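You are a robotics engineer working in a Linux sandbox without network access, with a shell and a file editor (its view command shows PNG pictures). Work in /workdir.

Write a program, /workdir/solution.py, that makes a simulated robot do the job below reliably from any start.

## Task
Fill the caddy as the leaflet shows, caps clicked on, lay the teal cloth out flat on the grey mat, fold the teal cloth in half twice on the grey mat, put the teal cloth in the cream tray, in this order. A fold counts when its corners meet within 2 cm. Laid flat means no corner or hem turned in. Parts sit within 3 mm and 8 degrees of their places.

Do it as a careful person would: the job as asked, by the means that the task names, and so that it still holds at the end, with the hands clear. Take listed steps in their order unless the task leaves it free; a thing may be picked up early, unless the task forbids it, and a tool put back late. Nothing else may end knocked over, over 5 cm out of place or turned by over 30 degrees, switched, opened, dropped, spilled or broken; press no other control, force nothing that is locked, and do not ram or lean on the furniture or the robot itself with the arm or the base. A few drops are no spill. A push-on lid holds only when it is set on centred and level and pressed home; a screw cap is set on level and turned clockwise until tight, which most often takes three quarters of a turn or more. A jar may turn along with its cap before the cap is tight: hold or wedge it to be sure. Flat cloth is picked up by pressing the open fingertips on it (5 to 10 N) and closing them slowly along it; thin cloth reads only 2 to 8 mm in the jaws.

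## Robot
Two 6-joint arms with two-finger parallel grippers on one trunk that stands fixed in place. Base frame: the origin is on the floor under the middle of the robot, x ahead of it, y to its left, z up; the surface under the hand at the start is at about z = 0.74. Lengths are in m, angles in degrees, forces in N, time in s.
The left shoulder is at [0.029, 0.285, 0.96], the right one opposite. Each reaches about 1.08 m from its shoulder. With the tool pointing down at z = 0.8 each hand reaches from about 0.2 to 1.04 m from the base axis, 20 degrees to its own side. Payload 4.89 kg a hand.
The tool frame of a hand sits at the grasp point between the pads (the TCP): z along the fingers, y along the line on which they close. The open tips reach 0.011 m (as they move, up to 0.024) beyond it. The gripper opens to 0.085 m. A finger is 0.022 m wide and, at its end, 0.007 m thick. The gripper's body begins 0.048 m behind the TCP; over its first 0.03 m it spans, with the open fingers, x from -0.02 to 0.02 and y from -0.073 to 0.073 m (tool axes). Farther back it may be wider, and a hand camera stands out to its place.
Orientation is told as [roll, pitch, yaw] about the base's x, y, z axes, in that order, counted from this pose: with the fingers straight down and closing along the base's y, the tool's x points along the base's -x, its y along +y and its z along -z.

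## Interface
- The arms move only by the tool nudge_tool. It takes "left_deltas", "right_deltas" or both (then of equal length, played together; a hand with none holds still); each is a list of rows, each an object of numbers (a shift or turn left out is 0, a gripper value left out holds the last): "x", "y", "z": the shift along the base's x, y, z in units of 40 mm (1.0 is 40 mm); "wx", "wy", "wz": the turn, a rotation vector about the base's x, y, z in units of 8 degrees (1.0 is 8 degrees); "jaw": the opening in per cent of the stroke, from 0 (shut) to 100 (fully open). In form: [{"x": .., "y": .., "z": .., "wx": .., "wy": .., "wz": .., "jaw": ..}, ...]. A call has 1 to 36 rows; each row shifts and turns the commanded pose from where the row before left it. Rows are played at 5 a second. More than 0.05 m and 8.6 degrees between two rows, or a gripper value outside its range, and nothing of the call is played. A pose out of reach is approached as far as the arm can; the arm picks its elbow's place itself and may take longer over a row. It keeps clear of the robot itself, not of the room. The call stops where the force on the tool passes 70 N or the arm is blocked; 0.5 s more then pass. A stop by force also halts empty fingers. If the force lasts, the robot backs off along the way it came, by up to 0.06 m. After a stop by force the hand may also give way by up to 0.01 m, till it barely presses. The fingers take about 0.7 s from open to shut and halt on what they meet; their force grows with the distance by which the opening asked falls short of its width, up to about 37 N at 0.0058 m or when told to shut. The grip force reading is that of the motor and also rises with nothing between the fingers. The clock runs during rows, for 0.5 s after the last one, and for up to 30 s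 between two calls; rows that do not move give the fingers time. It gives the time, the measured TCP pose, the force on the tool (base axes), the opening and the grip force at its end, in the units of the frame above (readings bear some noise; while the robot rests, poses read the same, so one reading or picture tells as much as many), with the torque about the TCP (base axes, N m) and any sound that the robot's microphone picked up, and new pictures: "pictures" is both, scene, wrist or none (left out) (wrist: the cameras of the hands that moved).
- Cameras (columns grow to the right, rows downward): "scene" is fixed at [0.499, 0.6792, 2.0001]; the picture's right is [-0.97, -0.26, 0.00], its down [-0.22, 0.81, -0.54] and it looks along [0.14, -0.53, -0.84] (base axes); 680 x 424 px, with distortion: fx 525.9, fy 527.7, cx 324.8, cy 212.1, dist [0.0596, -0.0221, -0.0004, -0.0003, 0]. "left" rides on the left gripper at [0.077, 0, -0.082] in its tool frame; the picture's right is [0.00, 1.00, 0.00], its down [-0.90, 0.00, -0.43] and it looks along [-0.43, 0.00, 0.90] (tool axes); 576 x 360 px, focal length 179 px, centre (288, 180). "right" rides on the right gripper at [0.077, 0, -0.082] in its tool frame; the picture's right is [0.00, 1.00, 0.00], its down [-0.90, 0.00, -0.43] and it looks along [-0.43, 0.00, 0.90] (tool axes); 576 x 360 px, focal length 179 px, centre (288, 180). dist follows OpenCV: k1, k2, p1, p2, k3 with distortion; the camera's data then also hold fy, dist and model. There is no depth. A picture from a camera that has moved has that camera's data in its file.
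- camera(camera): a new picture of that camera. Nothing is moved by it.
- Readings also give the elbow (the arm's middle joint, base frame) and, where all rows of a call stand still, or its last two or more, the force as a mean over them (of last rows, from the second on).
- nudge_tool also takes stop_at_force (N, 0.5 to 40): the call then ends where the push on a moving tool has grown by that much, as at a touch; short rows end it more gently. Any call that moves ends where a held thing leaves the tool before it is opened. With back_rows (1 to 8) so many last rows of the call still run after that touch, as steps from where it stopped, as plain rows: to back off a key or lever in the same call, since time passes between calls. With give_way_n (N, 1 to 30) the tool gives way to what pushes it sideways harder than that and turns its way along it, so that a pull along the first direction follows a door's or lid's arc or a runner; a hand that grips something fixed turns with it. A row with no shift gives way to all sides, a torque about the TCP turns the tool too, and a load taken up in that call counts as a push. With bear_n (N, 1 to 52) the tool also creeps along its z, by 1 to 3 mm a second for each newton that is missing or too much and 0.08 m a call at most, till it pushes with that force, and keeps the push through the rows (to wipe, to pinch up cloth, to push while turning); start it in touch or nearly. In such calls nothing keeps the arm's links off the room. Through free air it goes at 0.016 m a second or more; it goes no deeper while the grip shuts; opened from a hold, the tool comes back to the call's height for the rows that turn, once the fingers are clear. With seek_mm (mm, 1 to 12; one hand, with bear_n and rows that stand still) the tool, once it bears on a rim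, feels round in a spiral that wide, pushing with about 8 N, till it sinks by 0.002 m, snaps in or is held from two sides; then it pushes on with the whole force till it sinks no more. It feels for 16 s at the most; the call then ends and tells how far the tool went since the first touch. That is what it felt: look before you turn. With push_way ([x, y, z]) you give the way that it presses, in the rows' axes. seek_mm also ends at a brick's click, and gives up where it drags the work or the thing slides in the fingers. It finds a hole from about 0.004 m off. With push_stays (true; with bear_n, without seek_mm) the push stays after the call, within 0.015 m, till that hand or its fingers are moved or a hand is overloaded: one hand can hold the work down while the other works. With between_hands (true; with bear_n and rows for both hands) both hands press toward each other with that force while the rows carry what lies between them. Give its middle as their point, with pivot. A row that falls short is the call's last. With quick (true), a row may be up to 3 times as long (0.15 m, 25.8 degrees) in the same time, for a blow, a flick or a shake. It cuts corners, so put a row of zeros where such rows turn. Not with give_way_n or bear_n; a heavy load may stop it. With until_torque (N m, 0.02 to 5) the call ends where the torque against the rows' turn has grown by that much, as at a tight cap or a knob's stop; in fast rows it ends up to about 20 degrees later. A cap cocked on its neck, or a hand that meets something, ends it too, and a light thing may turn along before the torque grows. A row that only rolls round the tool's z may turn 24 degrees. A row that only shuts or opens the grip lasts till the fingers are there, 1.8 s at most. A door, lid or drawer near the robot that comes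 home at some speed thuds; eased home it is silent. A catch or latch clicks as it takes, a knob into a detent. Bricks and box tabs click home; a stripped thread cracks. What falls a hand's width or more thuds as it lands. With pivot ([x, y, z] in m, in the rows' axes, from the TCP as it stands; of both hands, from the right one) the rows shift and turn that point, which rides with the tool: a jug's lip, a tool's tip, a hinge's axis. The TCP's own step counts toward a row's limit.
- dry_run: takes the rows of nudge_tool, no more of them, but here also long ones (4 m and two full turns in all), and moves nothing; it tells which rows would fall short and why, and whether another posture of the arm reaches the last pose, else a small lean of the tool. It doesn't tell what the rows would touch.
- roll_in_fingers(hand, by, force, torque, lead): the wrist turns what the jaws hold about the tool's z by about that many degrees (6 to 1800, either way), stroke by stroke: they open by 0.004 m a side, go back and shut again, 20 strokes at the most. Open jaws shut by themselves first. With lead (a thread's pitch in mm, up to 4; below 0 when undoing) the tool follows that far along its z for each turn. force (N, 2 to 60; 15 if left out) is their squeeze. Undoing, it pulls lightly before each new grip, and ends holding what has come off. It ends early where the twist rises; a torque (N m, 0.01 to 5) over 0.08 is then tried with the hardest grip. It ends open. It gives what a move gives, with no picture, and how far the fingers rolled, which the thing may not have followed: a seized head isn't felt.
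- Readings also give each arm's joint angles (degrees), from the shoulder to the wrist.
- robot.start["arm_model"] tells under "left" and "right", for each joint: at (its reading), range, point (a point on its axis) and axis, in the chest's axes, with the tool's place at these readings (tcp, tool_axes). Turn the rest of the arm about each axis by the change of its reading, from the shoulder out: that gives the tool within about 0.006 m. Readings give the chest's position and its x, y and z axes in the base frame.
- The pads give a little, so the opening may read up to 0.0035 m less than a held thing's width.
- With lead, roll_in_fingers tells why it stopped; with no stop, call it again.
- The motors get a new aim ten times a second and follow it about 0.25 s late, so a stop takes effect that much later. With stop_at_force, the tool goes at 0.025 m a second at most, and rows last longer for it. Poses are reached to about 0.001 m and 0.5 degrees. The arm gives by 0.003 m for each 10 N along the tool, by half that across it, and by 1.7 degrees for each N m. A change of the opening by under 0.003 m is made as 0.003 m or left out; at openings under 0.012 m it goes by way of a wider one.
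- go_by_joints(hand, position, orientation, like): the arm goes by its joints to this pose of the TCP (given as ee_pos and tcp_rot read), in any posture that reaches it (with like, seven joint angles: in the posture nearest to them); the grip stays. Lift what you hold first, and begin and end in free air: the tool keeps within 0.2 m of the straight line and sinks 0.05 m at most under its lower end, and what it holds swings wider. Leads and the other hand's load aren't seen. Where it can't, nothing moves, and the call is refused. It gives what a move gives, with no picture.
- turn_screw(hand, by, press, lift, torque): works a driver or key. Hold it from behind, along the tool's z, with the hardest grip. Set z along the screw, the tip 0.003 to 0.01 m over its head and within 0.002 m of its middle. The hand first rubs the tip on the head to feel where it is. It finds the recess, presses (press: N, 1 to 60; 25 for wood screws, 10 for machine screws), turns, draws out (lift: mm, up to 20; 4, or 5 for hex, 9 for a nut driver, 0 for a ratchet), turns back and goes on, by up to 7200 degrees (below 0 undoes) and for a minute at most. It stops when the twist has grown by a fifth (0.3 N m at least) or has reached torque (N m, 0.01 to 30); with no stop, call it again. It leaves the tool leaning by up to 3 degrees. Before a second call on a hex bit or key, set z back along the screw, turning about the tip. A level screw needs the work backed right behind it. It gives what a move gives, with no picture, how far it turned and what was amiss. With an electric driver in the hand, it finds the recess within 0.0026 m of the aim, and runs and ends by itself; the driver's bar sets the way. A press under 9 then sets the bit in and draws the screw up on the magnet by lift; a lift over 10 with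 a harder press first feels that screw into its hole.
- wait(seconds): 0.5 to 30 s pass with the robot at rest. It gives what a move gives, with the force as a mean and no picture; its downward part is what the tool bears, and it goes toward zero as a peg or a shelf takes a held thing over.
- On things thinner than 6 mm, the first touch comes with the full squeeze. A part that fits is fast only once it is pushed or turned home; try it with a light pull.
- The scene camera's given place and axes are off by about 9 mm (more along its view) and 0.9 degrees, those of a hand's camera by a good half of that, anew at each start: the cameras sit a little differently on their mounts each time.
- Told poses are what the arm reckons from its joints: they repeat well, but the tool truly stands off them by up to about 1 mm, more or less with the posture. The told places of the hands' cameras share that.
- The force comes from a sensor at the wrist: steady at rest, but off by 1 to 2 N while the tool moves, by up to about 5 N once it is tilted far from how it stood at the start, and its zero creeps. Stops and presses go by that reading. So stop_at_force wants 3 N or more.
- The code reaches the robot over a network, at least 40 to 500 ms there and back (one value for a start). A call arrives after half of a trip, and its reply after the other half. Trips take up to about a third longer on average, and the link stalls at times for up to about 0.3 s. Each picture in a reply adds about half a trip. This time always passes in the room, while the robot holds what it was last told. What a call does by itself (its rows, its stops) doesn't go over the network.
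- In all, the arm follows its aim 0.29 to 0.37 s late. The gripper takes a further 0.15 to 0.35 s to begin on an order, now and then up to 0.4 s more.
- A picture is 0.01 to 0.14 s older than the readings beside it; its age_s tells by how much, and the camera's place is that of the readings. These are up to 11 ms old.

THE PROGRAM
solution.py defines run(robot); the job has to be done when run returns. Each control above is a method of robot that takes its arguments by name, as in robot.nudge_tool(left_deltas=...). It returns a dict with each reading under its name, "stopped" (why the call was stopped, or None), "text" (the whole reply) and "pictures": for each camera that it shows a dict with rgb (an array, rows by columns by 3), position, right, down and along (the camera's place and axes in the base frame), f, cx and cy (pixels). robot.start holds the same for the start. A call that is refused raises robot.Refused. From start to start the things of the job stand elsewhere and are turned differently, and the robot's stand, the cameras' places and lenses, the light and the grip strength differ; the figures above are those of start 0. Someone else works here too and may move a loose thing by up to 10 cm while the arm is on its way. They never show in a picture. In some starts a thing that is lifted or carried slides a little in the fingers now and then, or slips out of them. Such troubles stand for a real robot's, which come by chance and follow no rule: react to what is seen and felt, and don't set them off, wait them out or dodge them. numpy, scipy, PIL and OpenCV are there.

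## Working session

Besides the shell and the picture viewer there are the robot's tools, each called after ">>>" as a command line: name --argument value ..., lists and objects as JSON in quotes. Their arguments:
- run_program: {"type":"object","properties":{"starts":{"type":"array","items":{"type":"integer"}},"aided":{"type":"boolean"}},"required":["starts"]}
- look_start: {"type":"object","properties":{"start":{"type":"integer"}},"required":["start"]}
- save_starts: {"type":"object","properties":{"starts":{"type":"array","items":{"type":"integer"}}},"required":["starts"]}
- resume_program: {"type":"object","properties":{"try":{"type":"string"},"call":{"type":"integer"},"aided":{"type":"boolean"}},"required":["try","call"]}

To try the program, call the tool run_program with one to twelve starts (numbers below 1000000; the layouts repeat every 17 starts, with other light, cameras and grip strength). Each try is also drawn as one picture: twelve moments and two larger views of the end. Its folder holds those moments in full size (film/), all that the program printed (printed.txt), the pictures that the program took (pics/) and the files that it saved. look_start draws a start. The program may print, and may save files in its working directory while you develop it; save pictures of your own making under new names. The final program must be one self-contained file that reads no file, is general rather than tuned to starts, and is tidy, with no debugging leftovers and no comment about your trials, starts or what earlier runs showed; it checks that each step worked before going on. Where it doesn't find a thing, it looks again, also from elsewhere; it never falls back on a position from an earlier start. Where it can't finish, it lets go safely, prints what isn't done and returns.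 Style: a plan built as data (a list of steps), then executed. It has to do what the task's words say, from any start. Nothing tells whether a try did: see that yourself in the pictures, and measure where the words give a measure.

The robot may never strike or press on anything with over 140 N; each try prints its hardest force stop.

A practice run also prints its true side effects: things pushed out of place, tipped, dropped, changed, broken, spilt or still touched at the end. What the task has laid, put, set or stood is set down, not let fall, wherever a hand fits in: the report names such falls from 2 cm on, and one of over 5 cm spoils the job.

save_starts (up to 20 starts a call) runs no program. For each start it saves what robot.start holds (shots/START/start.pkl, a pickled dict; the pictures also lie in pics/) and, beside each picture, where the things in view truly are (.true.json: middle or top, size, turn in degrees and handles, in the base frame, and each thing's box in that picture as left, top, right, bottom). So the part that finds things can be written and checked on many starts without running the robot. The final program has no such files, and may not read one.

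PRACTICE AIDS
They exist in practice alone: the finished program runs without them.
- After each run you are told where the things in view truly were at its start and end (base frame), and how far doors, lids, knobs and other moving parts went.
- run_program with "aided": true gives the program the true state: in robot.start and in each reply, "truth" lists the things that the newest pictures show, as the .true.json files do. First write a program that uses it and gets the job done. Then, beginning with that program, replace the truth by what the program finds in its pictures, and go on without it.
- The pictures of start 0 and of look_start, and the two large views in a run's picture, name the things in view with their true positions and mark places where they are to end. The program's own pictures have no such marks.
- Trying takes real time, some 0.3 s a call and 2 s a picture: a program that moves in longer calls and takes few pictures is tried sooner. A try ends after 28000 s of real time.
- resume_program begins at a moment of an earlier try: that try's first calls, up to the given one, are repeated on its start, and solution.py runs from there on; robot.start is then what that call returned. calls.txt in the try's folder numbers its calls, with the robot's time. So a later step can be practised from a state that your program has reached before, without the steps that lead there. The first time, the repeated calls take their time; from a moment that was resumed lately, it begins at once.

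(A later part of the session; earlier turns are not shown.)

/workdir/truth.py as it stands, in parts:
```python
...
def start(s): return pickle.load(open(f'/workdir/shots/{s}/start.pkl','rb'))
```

View /workdir/v/right0.png

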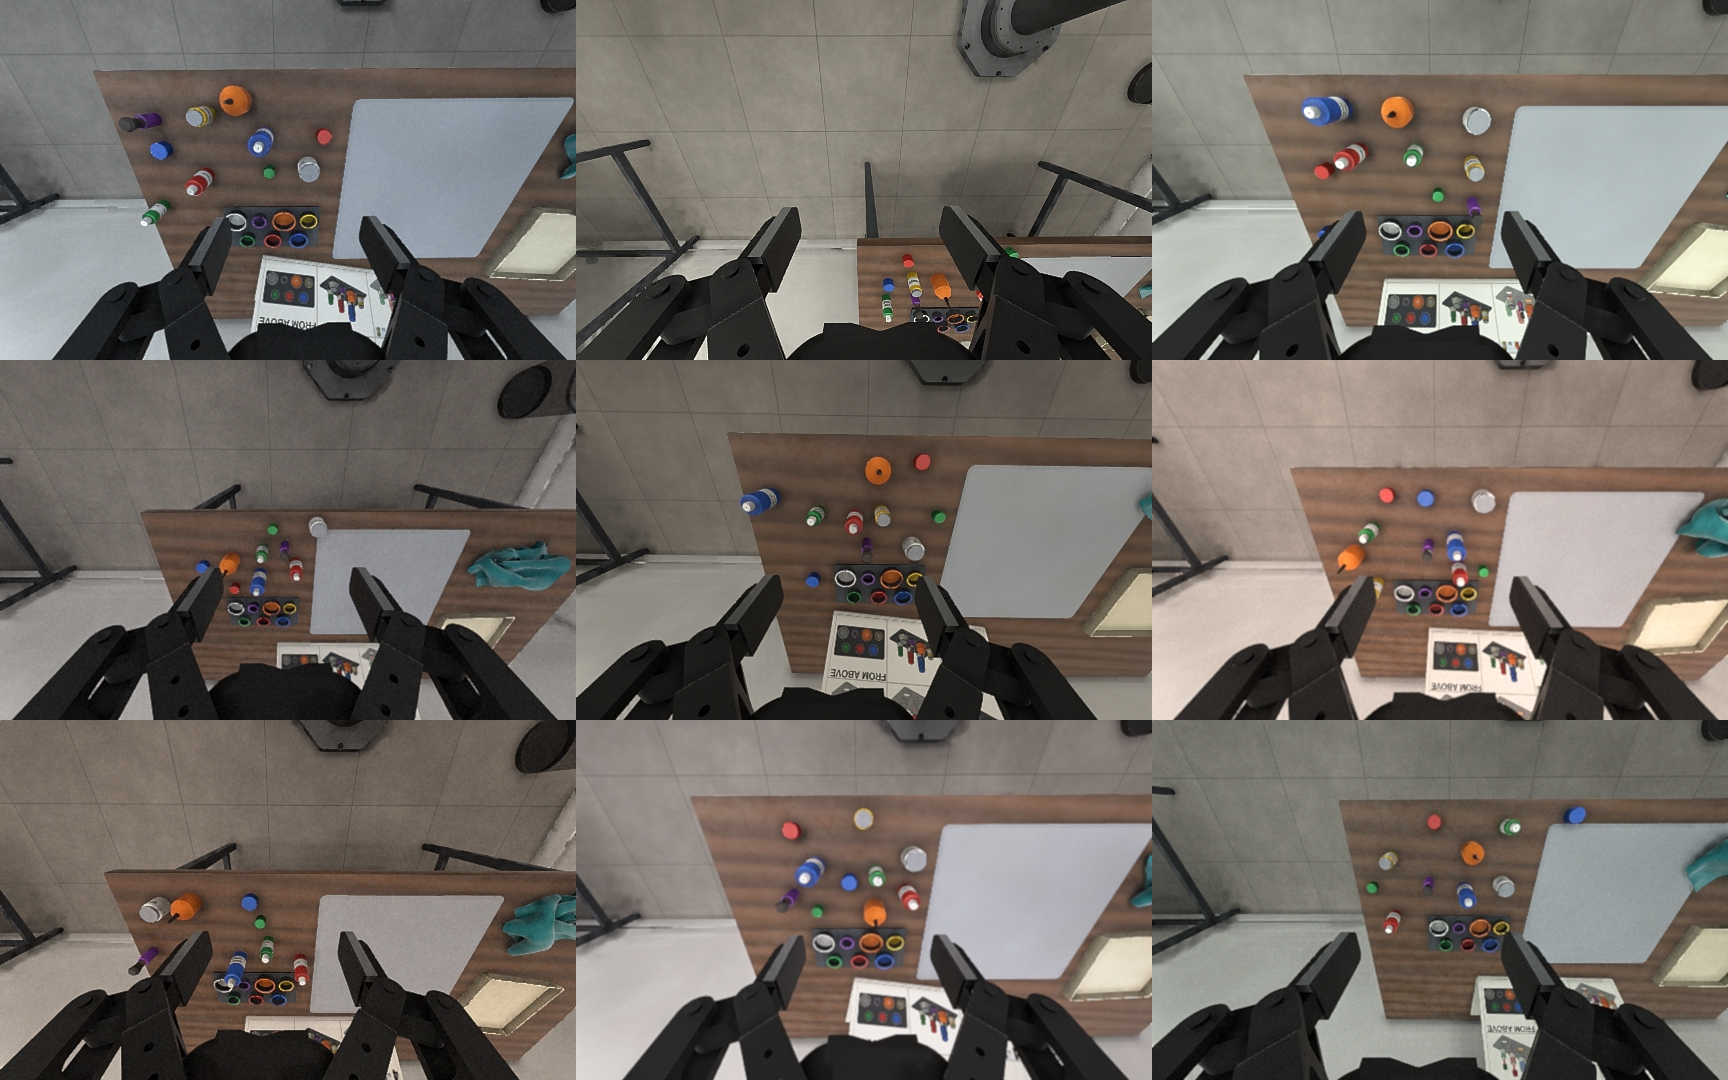

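```bash
cd /workdir; mkdir -p dev; cat > dev/lib0.py <<'E'
import numpy as np, cv2, pickle, time
from scipy.spatial.transform import Rotation as Rot
R0=np.diag([-1.,1,-1])
def ori(roll=0,pitch=0,yaw=0): return Rot.from_euler('xyz',[roll,pitch,yaw],degrees=True).as_matrix()@R0
class B:
    def __init__(s,robot):
        s.r=robot; s.last=robot.start; s.log=[]; s.n=0
    def pos(s,h): return np.array(s.last[h+'_ee_pos'])
    def rot(s,h): return ori(*s.last[h+'_tcp_rot'])
    def rows(s,h,p,R=None,jaw=None,step=.04,n=None):
        d=np.array(p)-s.pos(h); w=Rot.from_matrix(R@s.rot(h).T).as_rotvec(degrees=True) if R is not None else np.zeros(3)
        n=n or max(1,int(np.ceil(max(np.linalg.norm(d)/step,np.linalg.norm(w)/8))))
        row=dict(zip(['x','y','z','wx','wy','wz'],[float(v) for v in np.r_[d/n/.04,w/n/8]]))
        if jaw is not None: row['jaw']=jaw
        return [dict(row) for _ in range(n)]
    def call(s,name,**k):
        t=time.time()
        s.last=getattr(s.r,name)(**k); s.n+=1
        s.log.append((name,k,{a:b for a,b in s.last.items()}))
        return s.last
    def go(s,h,p,R=None,jaw=None,step=.04,n=None,still=0,**k):
        rows=s.rows(h,p,R,jaw,step,n)+[{} for _ in range(still)]
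        while len(rows)>36:
            s.call('nudge_tool',**{h+'_deltas':rows[:36]}); rows=rows[36:]
        r=s.call('nudge_tool',**{h+'_deltas':rows},**k)
        s.show(h); return r
    def go2(s,pl,pr,Rl=None,Rr=None,jl=None,jr=None,step=.04,n=None,still=0,**k):
        n=n or max(len(s.rows('left',pl,Rl,jl,step)),len(s.rows('right',pr,Rr,jr,step)))
        z=[{} for _ in range(still)]
        r=s.call('nudge_tool',left_deltas=s.rows('left',pl,Rl,jl,n=n)+z,right_deltas=s.rows('right',pr,Rr,jr,n=n)+z,**k)
        s.show('left'); s.show('right'); return r
    def jaw(s,h,j,**k):
        r=s.call('nudge_tool',**{h+'_deltas':[{'jaw':j}]},**k); s.show(h); return r
    def show(s,h):
        r=s.last
        print(s.n,r['time'],h,r[h+'_ee_pos'],r[h+'_tcp_rot'],'F',r[h+'_contact_force'],'gap',r[h+'_finger_gap'],r[h+'_grasp_force'],r['stopped'] or '',r.get('sound',''))
    def save(s,name='log.pkl'): pickle.dump([('start',{},s.r.start)]+s.log,open(name,'wb'))
def T(r):
    out={}
    for t in r.get('truth',[]): out[t['name']+('_top' if 'top' in t else '')]=t
    return out
E
cat > dev/e1.py <<'E'
def run(robot):
    b=B(robot); t=T(robot.start); print(type(robot.start['truth']), robot.start['truth'])
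    try:
        c=np.array(t['cleaning caddy']['centre'])
        r=b.go('right',[c[0]-.03,c[1],.90],ori(),pictures='wrist',still=2); print(r['text']); print(r.keys())
        b.go('right',[c[0]+.03,c[1],.82],ori(),pictures='wrist',still=2)
        b.go('right',[c[0]-.03,c[1]+.1,.95],ori(0,-35,0),pictures='wrist',still=2)
        b.go('right',[c[0]+.04,c[1]+.12,.90],ori(0,-35,0),pictures='wrist',still=2)
        b.go('right',[.62,-.42,.95],ori(),still=2)
        b.go('right',[.66,-.42,.86],ori(),still=2,pictures='wrist')
        b.go('right',[.55,-.42,.84],ori(0,-30,0),still=2,pictures='wrist')
        b.go('right',[.55,-.42,.95],ori(0,0,0),still=2)
        k=np.array(t['teal cloth']['centre'])
        b.go('left',[k[0],k[1],.84],ori(),still=2,pictures='wrist')
        b.go('left',[k[0],k[1],.90],ori(0,20,0),still=2,pictures='wrist')
        b.jaw('left',0,pictures='wrist')
        r=robot.camera(camera='left'); print(r.keys(), r['text'])
    finally: b.save()
E
cat dev/lib0.py dev/e1.py > solution.py
```

```text
(no output)
```

>>> run_program --starts '[0]' --aided true

```text
start 0: the program ran to its end; ended at 22 s after 12 calls; force stops 0; side effects: none; picture: runs/002_start0/film.png
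truly, at the start (base frame, m): screen spray bottle middle [0.654, -0.381, 0.782], turned 124.0 degrees; alcohol bottle middle [0.73, -0.501, 0.777], turned -164.0 degrees; lens polish bottle middle [0.801, -0.609, 0.773], turned 133.0 degrees; swab tube middle [0.616, -0.477, 0.767], turned 176.0 degrees; air blower middle [0.594, -0.42, 0.781], turned 178.0 degrees; lens brush middle [0.623, -0.571, 0.775], turned 166.0 degrees; cleaning putty pot middle [0.713, -0.299, 0.761], turned -2.0 degrees; blue bottle cap middle [0.676, -0.571, 0.75], turned -111.0 degrees; red bottle cap middle [0.653, -0.274, 0.75], turned -124.0 degrees; green bottle cap middle [0.721, -0.375, 0.75], turned 146.0 degrees; teal cloth middle [0.644, 0.278, 0.756], its own corners [[0.587, 0.367, 0.769], [0.637, 0.315, 0.741], [0.737, 0.243, 0.741], [0.649, 0.371, 0.741]], 27% lying open; grey mat top [0.783, -0.035, 0.742], turned -90.0 degrees; cream tray top [0.931, 0.306, 0.744], turned -95.0 degrees; cleaning caddy middle [0.866, -0.375, 0.75], turned -90.0 degrees; cream tray middle [0.931, 0.306, 0.751], turned -95.0 degrees
truly, at the end (base frame, m): screen spray bottle middle [0.654, -0.381, 0.782], turned 124.0 degrees; alcohol bottle middle [0.73, -0.501, 0.777], turned -164.0 degrees; lens polish bottle middle [0.801, -0.609, 0.773], turned 133.0 degrees; swab tube middle [0.616, -0.477, 0.767], turned 176.0 degrees; air blower middle [0.594, -0.42, 0.781], turned 178.0 degrees; lens brush middle [0.623, -0.571, 0.775], turned 166.0 degrees; cleaning putty pot middle [0.713, -0.299, 0.761], turned -2.0 degrees; blue bottle cap middle [0.676, -0.571, 0.75], turned -111.0 degrees; red bottle cap middle [0.653, -0.274, 0.75], turned -124.0 degrees; green bottle cap middle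 [0.721, -0.375, 0.75], turned 146.0 degrees; teal cloth middle [0.644, 0.278, 0.756], its own corners [[0.587, 0.367, 0.769], [0.637, 0.315, 0.741], [0.737, 0.243, 0.741], [0.649, 0.371, 0.741]], 27% lying open; grey mat top [0.783, -0.035, 0.742], turned -90.0 degrees; cream tray top [0.931, 0.306, 0.744], turned -95.0 degrees; cream tray middle [0.931, 0.306, 0.751], turned -95.0 degrees; cleaning caddy middle [0.866, -0.375, 0.75], turned -90.0 degrees
': 'cream tray', 'centre': [0.931, 0.306, 0.751], 'size': [0.21, 0.21, 0.022], 'yaw': -95.0, 'tilt': 0, 'foot_top_z': [0.74, 0.762]}]
1 2.1 right [0.8355, -0.375, 0.9] [0.0, 0.0, 0.0] F [-0.3, -0.1, -0.1] gap 0.0853 0.0  
time: 2.1
left_ee_pos: [0.6439, 0.1491, 1.0334]
left_tcp_rot: [0.0, 0.0, 0.0]
left_contact_force: [0.4, 0.2, -0.2]
left_mean force: [0.36, 0.47, 0.06]
left_moment: [-0.02, 0.06, 0.02]
left_finger_gap: 0.0853
left_grasp_force: 0.1
left_joint angles: [12.8, 20.2, 0.0, 82.1, 102.3, 90.0, 12.9]
left_elbow: [0.201, 0.3811, 1.359]
right_ee_pos: [0.8355, -0.375, 0.9]
right_tcp_rot: [0.0, 0.0, 0.0]
right_contact_force: [-0.3, -0.1, -0.1]
right_mean force: [0.41, 0.15, 0.03]
right_moment: [0.02, -0.05, 0.01]
right_finger_gap: 0.0853
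right_grasp_force: 0.0
right_joint angles: [-6.6, 43.7, 0.0, 64.9, 108.5, 90.0, -6.7]
right_elbow: [0.3532, -0.447, 1.267]
right joints allow a turn about the tool's z of: [180.0, -160.0]
chest position: [0.0, -0.0, 0.9599]
chest axes: [[1.0, 0.0, 0.0], [0.0, 1.0, 0.0], [0.0, 0.0, 1.0]]
dict_keys(['stopped', 'text', 'time', 'left_ee_pos', 'left_tcp_rot', 'left_contact_force', 'left_mean force', 'left_moment', 'left_finger_gap', 'left_grasp_force', 'left_joint angles', 'left_elbow', 'right_ee_pos', 'right_tcp_rot', 'right_contact_force', 'right_mean force', 'right_moment', 'right_finger_gap', 'right_grasp_force', 'right_joint angles', 'right_elbow', "right joints allow a turn about the tool's z of", 'chest position', 'chest axes', 'truth', 'pictures'])
2 3.8 right [0.8963, -0.3751, 0.8202] [0.0, 0.0, 0.0] F [-0.6, 0.1, -0.2] gap 0.0853 0.0  
3 5.9 right [0.8358, -0.2749, 0.9506] [0.0, -35.1, -0.1] F [-0.6, 1.6, -0.6] gap 0.0853 0.0  
4 7.7 right [0.9059, -0.2551, 0.8996] [0.0, -35.0, -0.1] F [-0.6, 1.6, -0.3] gap 0.0853 0.1  
5 10.6 right [0.62, -0.4196, 0.9497] [-0.1, 0.1, 0.2] F [-0.2, 0.3, -0.5] gap 0.0853 0.0  
6 12.3 right [0.6599, -0.4203, 0.8599] [-0.1, 0.1, 0.2] F [-0.3, 0.2, 0.0] gap 0.0853 0.1  
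7 14.2 right [0.5496, -0.4196, 0.8404] [0.5, -30.1, -0.3] F [-0.6, 1.6, -0.5] gap 0.0853 0.1  
8 16.1 right [0.5499, -0.4199, 0.9504] [0.1, -0.1, -0.2] F [0.0, 0.4, -0.1] gap 0.0853 0.1  
9 18.4 left [0.6435, 0.2784, 0.8401] [0.0, 0.0, 0.0] F [0.7, -0.1, 0.4] gap 0.0853 0.0  
10 20.1 left [0.6444, 0.2771, 0.9004] [0.0, 19.9, 0.0] F [0.2, 1.1, -0.2] gap 0.0853 0.0  
11 22.1 left [0.6444, 0.2771, 0.9005] [0.0, 19.9, 0.0] F [0.1, 0.7, -0.1] gap 0.0 30.0  
dict_keys(['stopped', 'text', 'taken', 'truth', 'pictures']) taken
```

```bash
cd /workdir; ls -R runs/002_start0 | head -70; cat runs/002_start0/calls.txt | cut -c1-200; python3 -c "
import cv2,numpy as np,glob
fs=sorted(glob.glob('runs/002_start0/pics/*.png'));print(fs)
"
```

```text
runs/002_start0:
calls.txt
film
film.png
log.pkl
pics
printed.txt
solution.py

runs/002_start0/film:
00_0s.png
01_0s.png
02_6s.png
03_6s.png
04_6s.png
05_12s.png
06_12s.png
07_18s.png
08_18s.png
09_18s.png
10_22s.png
11_22s.png

runs/002_start0/pics:
000_left.json
000_left.png
000_right.json
000_right.png
000_scene.json
000_scene.png
001_right.json
001_right.png
002_right.json
002_right.png
003_right.json
003_right.png
005_right.json
005_right.png
007_right.json
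007_right.png
009_right.json
009_right.png
011_left.json
011_left.png
013_left.json
013_left.png
014_left.json
014_left.png
015_left.json
015_left.png
1 2.1 s nudge_tool
2 3.8 s nudge_tool
3 5.9 s nudge_tool
4 7.7 s nudge_tool
5 10.6 s nudge_tool
6 12.3 s nudge_tool
7 14.2 s nudge_tool
8 16.1 s nudge_tool
9 18.4 s nudge_tool
10 20.1 s nudge_tool
11 22.1 s nudge_tool
12 22.2 s camera
['runs/002_start0/pics/000_left.png', 'runs/002_start0/pics/000_right.png', 'runs/002_start0/pics/000_scene.png', 'runs/002_start0/pics/001_right.png', 'runs/002_start0/pics/002_right.png', 'runs/002_start0/pics/003_right.png', 'runs/002_start0/pics/005_right.png', 'runs/002_start0/pics/007_right.png', 'runs/002_start0/pics/009_right.png', 'runs/002_start0/pics/011_left.png', 'runs/002_start0/pics/013_left.png', 'runs/002_start0/pics/014_left.png', 'runs/002_start0/pics/015_left.png']
```

```bash
cd /workdir; cat > mont.py <<'E'
import cv2,numpy as np,sys
def mont(ims,cols,out=None,scale=1.0,labels=None):
    ims=[cv2.imread(i) if isinstance(i,str) else i for i in ims]
    h=max(i.shape[0] for i in ims);w=max(i.shape[1] for i in ims)
    o=[]
    for k,i in enumerate(ims):
        if i.ndim==2: i=cv2.cvtColor(i.astype(np.uint8),cv2.COLOR_GRAY2BGR)
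        c=np.zeros((h,w,3),np.uint8);c[:i.shape[0],:i.shape[1]]=i
        if scale!=1: c=cv2.resize(c,None,fx=scale,fy=scale,interpolation=cv2.INTER_CUBIC if scale>1 else cv2.INTER_AREA)
        if labels: cv2.putText(c,str(labels[k]),(3,13),0,.45,(0,255,255),1)
        o.append(c)
    while len(o)%cols:o.append(o[0]*0)
    m=np.vstack([np.hstack(o[i:i+cols]) for i in range(0,len(o),cols)])
    if out: cv2.imwrite(out,m)
    return m
if __name__=='__main__':
    fs=sys.argv[4:]
    mont(fs,int(sys.argv[2]),sys.argv[1],float(sys.argv[3]),[f.split('/')[-1][:-4] for f in fs])
E
P=runs/002_start0/pics; python3 mont.py v/a.png 2 1.6 $P/001_right.png $P/002_right.png $P/007_right.png $P/009_right.png;  python3 mont.py v/b.png 2 1.6 $P/011_left.png $P/014_left.png; python3 -c "
import cv2
im=cv2.imread('$P/005_right.png');im2=cv2.imread('$P/003_right.png')
import numpy as np
cv2.imwrite('v/c.png',cv2.resize(np.hstack([im[::-1,::-1][60:,60:-60],im2[::-1,::-1][60:,60:-60]]),None,fx=2,fy=2,interpolation=cv2.INTER_CUBIC))"
```

```text
(no output)
```

View /workdir/v/a.png

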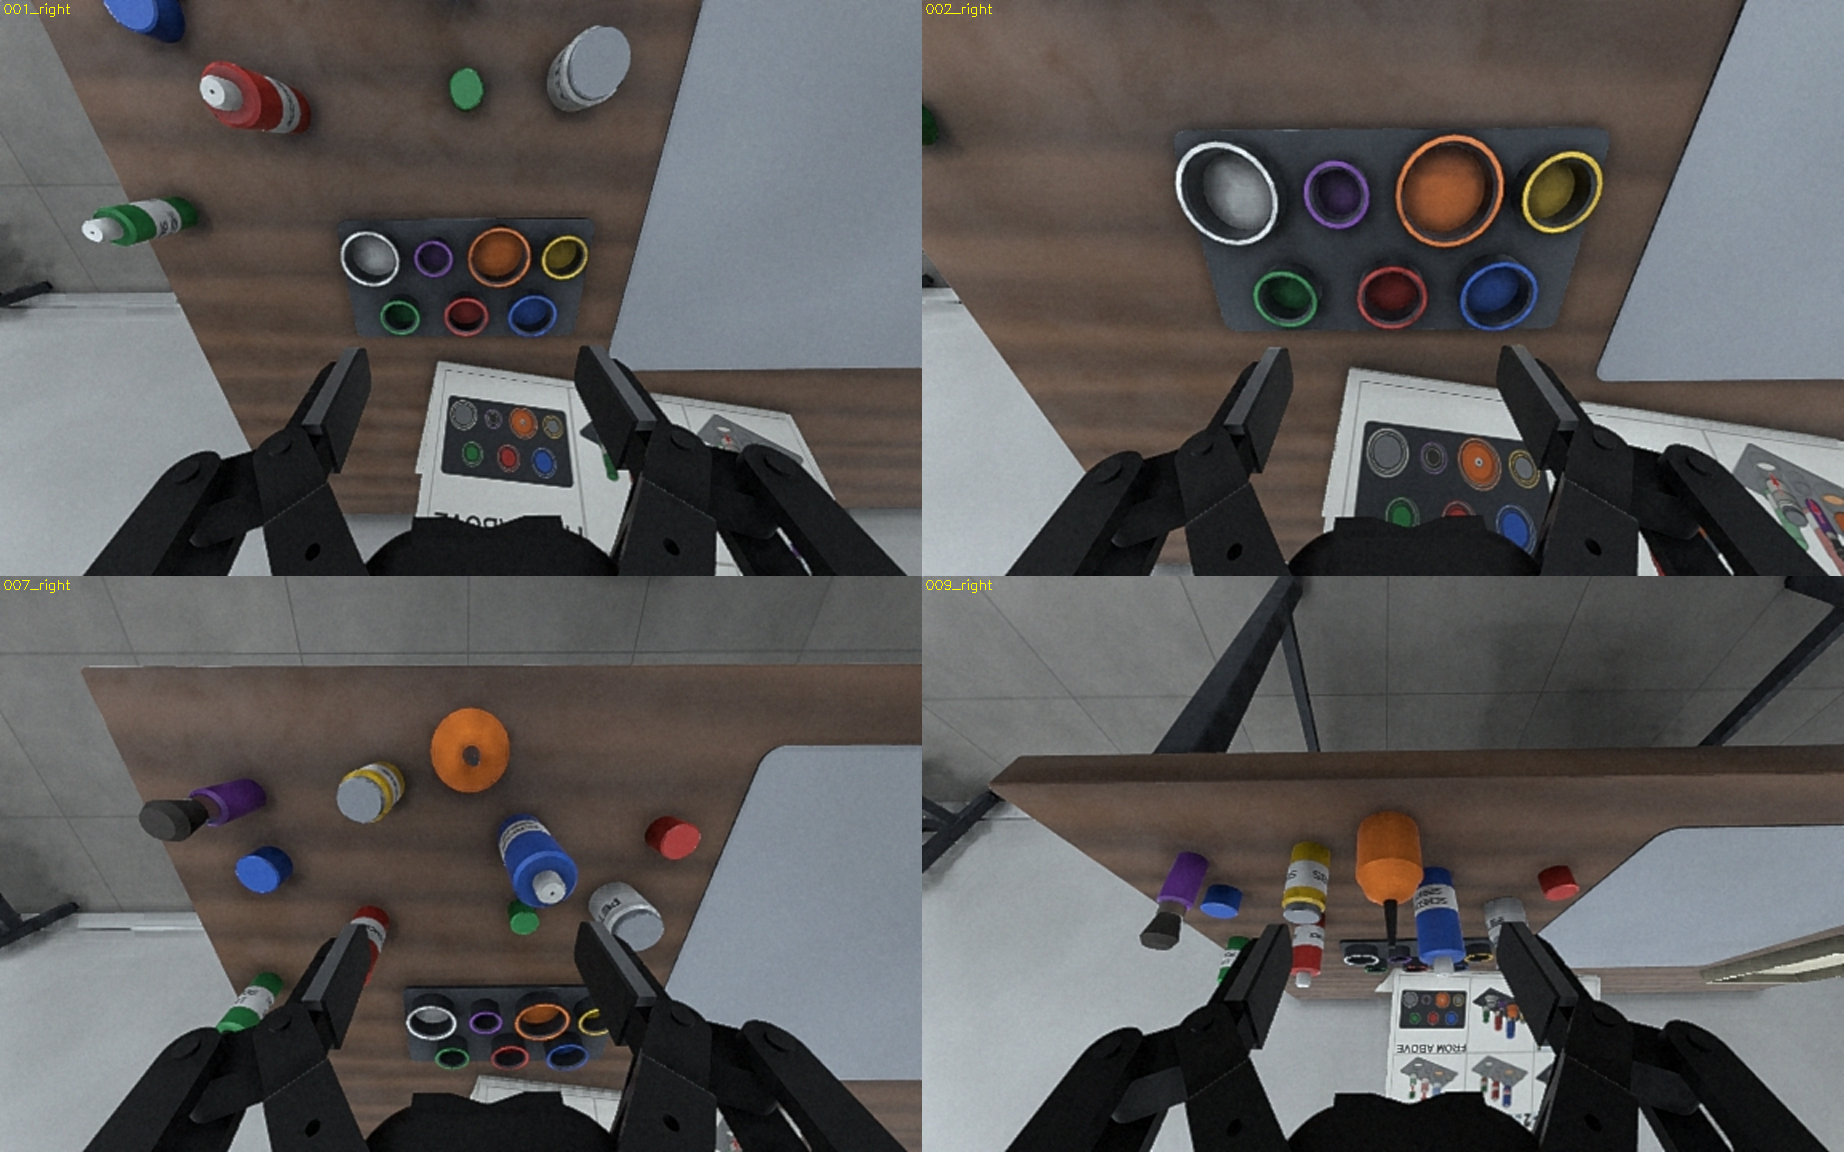

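View /workdir/v/b.png

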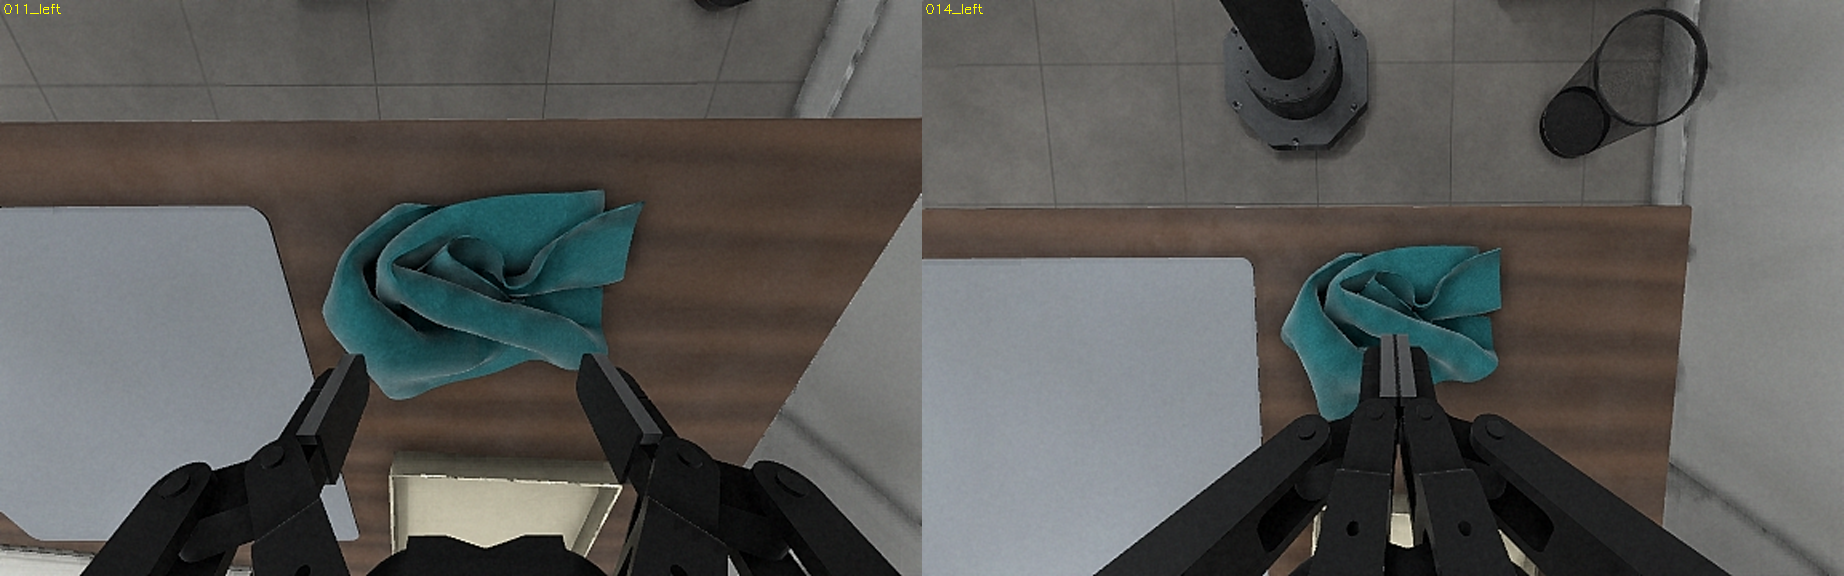

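View /workdir/v/c.png

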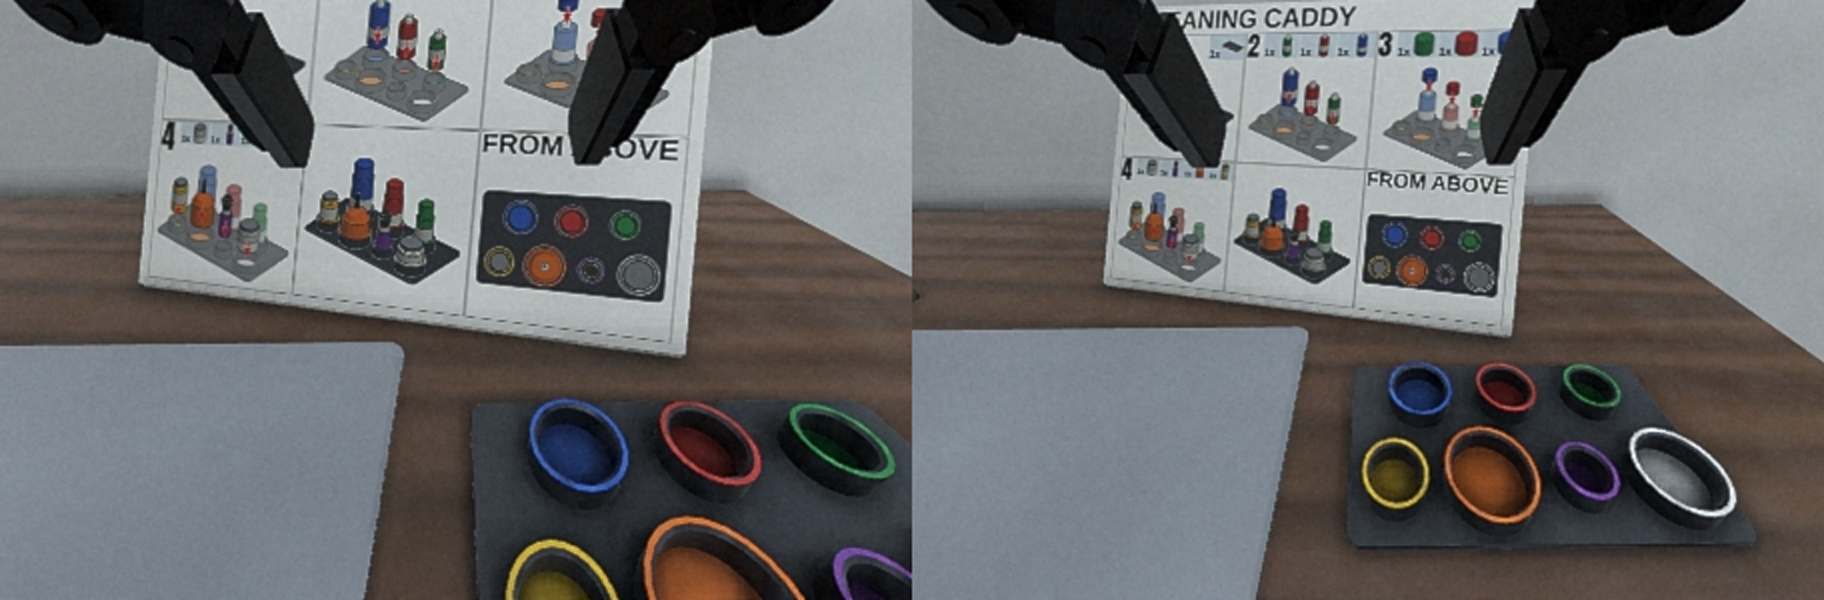

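```bash
cd /workdir; cat >> dev/lib0.py <<'E'
def tip(gap): return .024-(.0572-np.sqrt(.0572**2-(gap/2-.005)**2))
def aim(z,x):
    z=np.array(z,float);z/=np.linalg.norm(z);x=np.array(x,float);x-=z*(x@z);x/=np.linalg.norm(x)
    return np.c_[x,np.cross(z,x),z]
def cloth(b):
    t=T(b.last).get('teal cloth')
    if t: print('   cloth',t['own_corners'],t['lies_open'],t['top_z'])
    return t
def pinch(b,h,xy,yaw=0,jaw=40,z0=.742,force=7,R=None):
    R=ori(0,0,yaw) if R is None else R
    b.go(h,[xy[0],xy[1],.88],R,jaw=jaw)
    b.go(h,[xy[0],xy[1],z0+.024+.012],R,step=.03)
    b.go(h,[xy[0],xy[1],z0+.024-.01],R,step=.004,stop_at_force=4)
    rows=[{}]*3+[{'jaw':float(j)} for j in np.linspace(jaw,0,8)[1:]]+[{}]*3
    b.call('nudge_tool',**{h+'_deltas':rows},bear_n=force); b.show(h)
E
cat > dev/e2.py <<'E'
def run(robot):
    b=B(robot); t=T(robot.start)
    try:
        m=np.array(t['grey mat_top']['top']); c=t['teal cloth']; k=np.array(c['centre'])
        b.go('right',[m[0]-.2,m[1]-.36,1.0],ori())
        oc=np.array(c['own_corners']); i=np.argmax(np.linalg.norm(oc[:,:2]-k[:2],axis=1)); p=oc[i]; print(i,p)
        d=(k-p)[:2]; d/=np.linalg.norm(d)
        yaw=(np.degrees(np.arctan2(d[1],d[0]))+90)%180-90
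        pinch(b,'left',p[:2]+d*.015,yaw,z0=.74)
        b.go('left',b.pos('left')+[0,0,.1],pictures='both',step=.02); cloth(b)
        b.go('left',b.pos('left')+[0,0,.3])
        H=np.array([m[0]-.05,m[1]+.02,1.24])
        b.go('left',H,ori())
        b.go('right',H+[-.17,-.2,-.30],aim([.6,.7,.1],[0,0,1]),still=2,pictures='both'); cloth(b)
        for yaw in (-50,-100,50,100):
            b.go('left',H,ori(0,0,yaw),still=4); b.call('camera',camera='right'); cloth(b); b.last=b.log[-2][2]
        b.go('right',[m[0]-.2,m[1]-.36,1.0],ori())
        b.go('left',[m[0],m[1]-.2,1.2],ori(0,0,0))
        b.go('left',[m[0],m[1]+.23,.785],ori(0,0,0),step=.025)
        b.jaw('left',50)
        b.go('left',[m[0],m[1]+.23,.95],ori(0,0,0))
        b.go('left',[m[0]+.04,m[1],.95],ori(0,0,0),jaw=100,pictures='both'); cloth(b)
    finally: b.save()
E
cat dev/lib0.py dev/e2.py > solution.py
```

```text
(no output)
```

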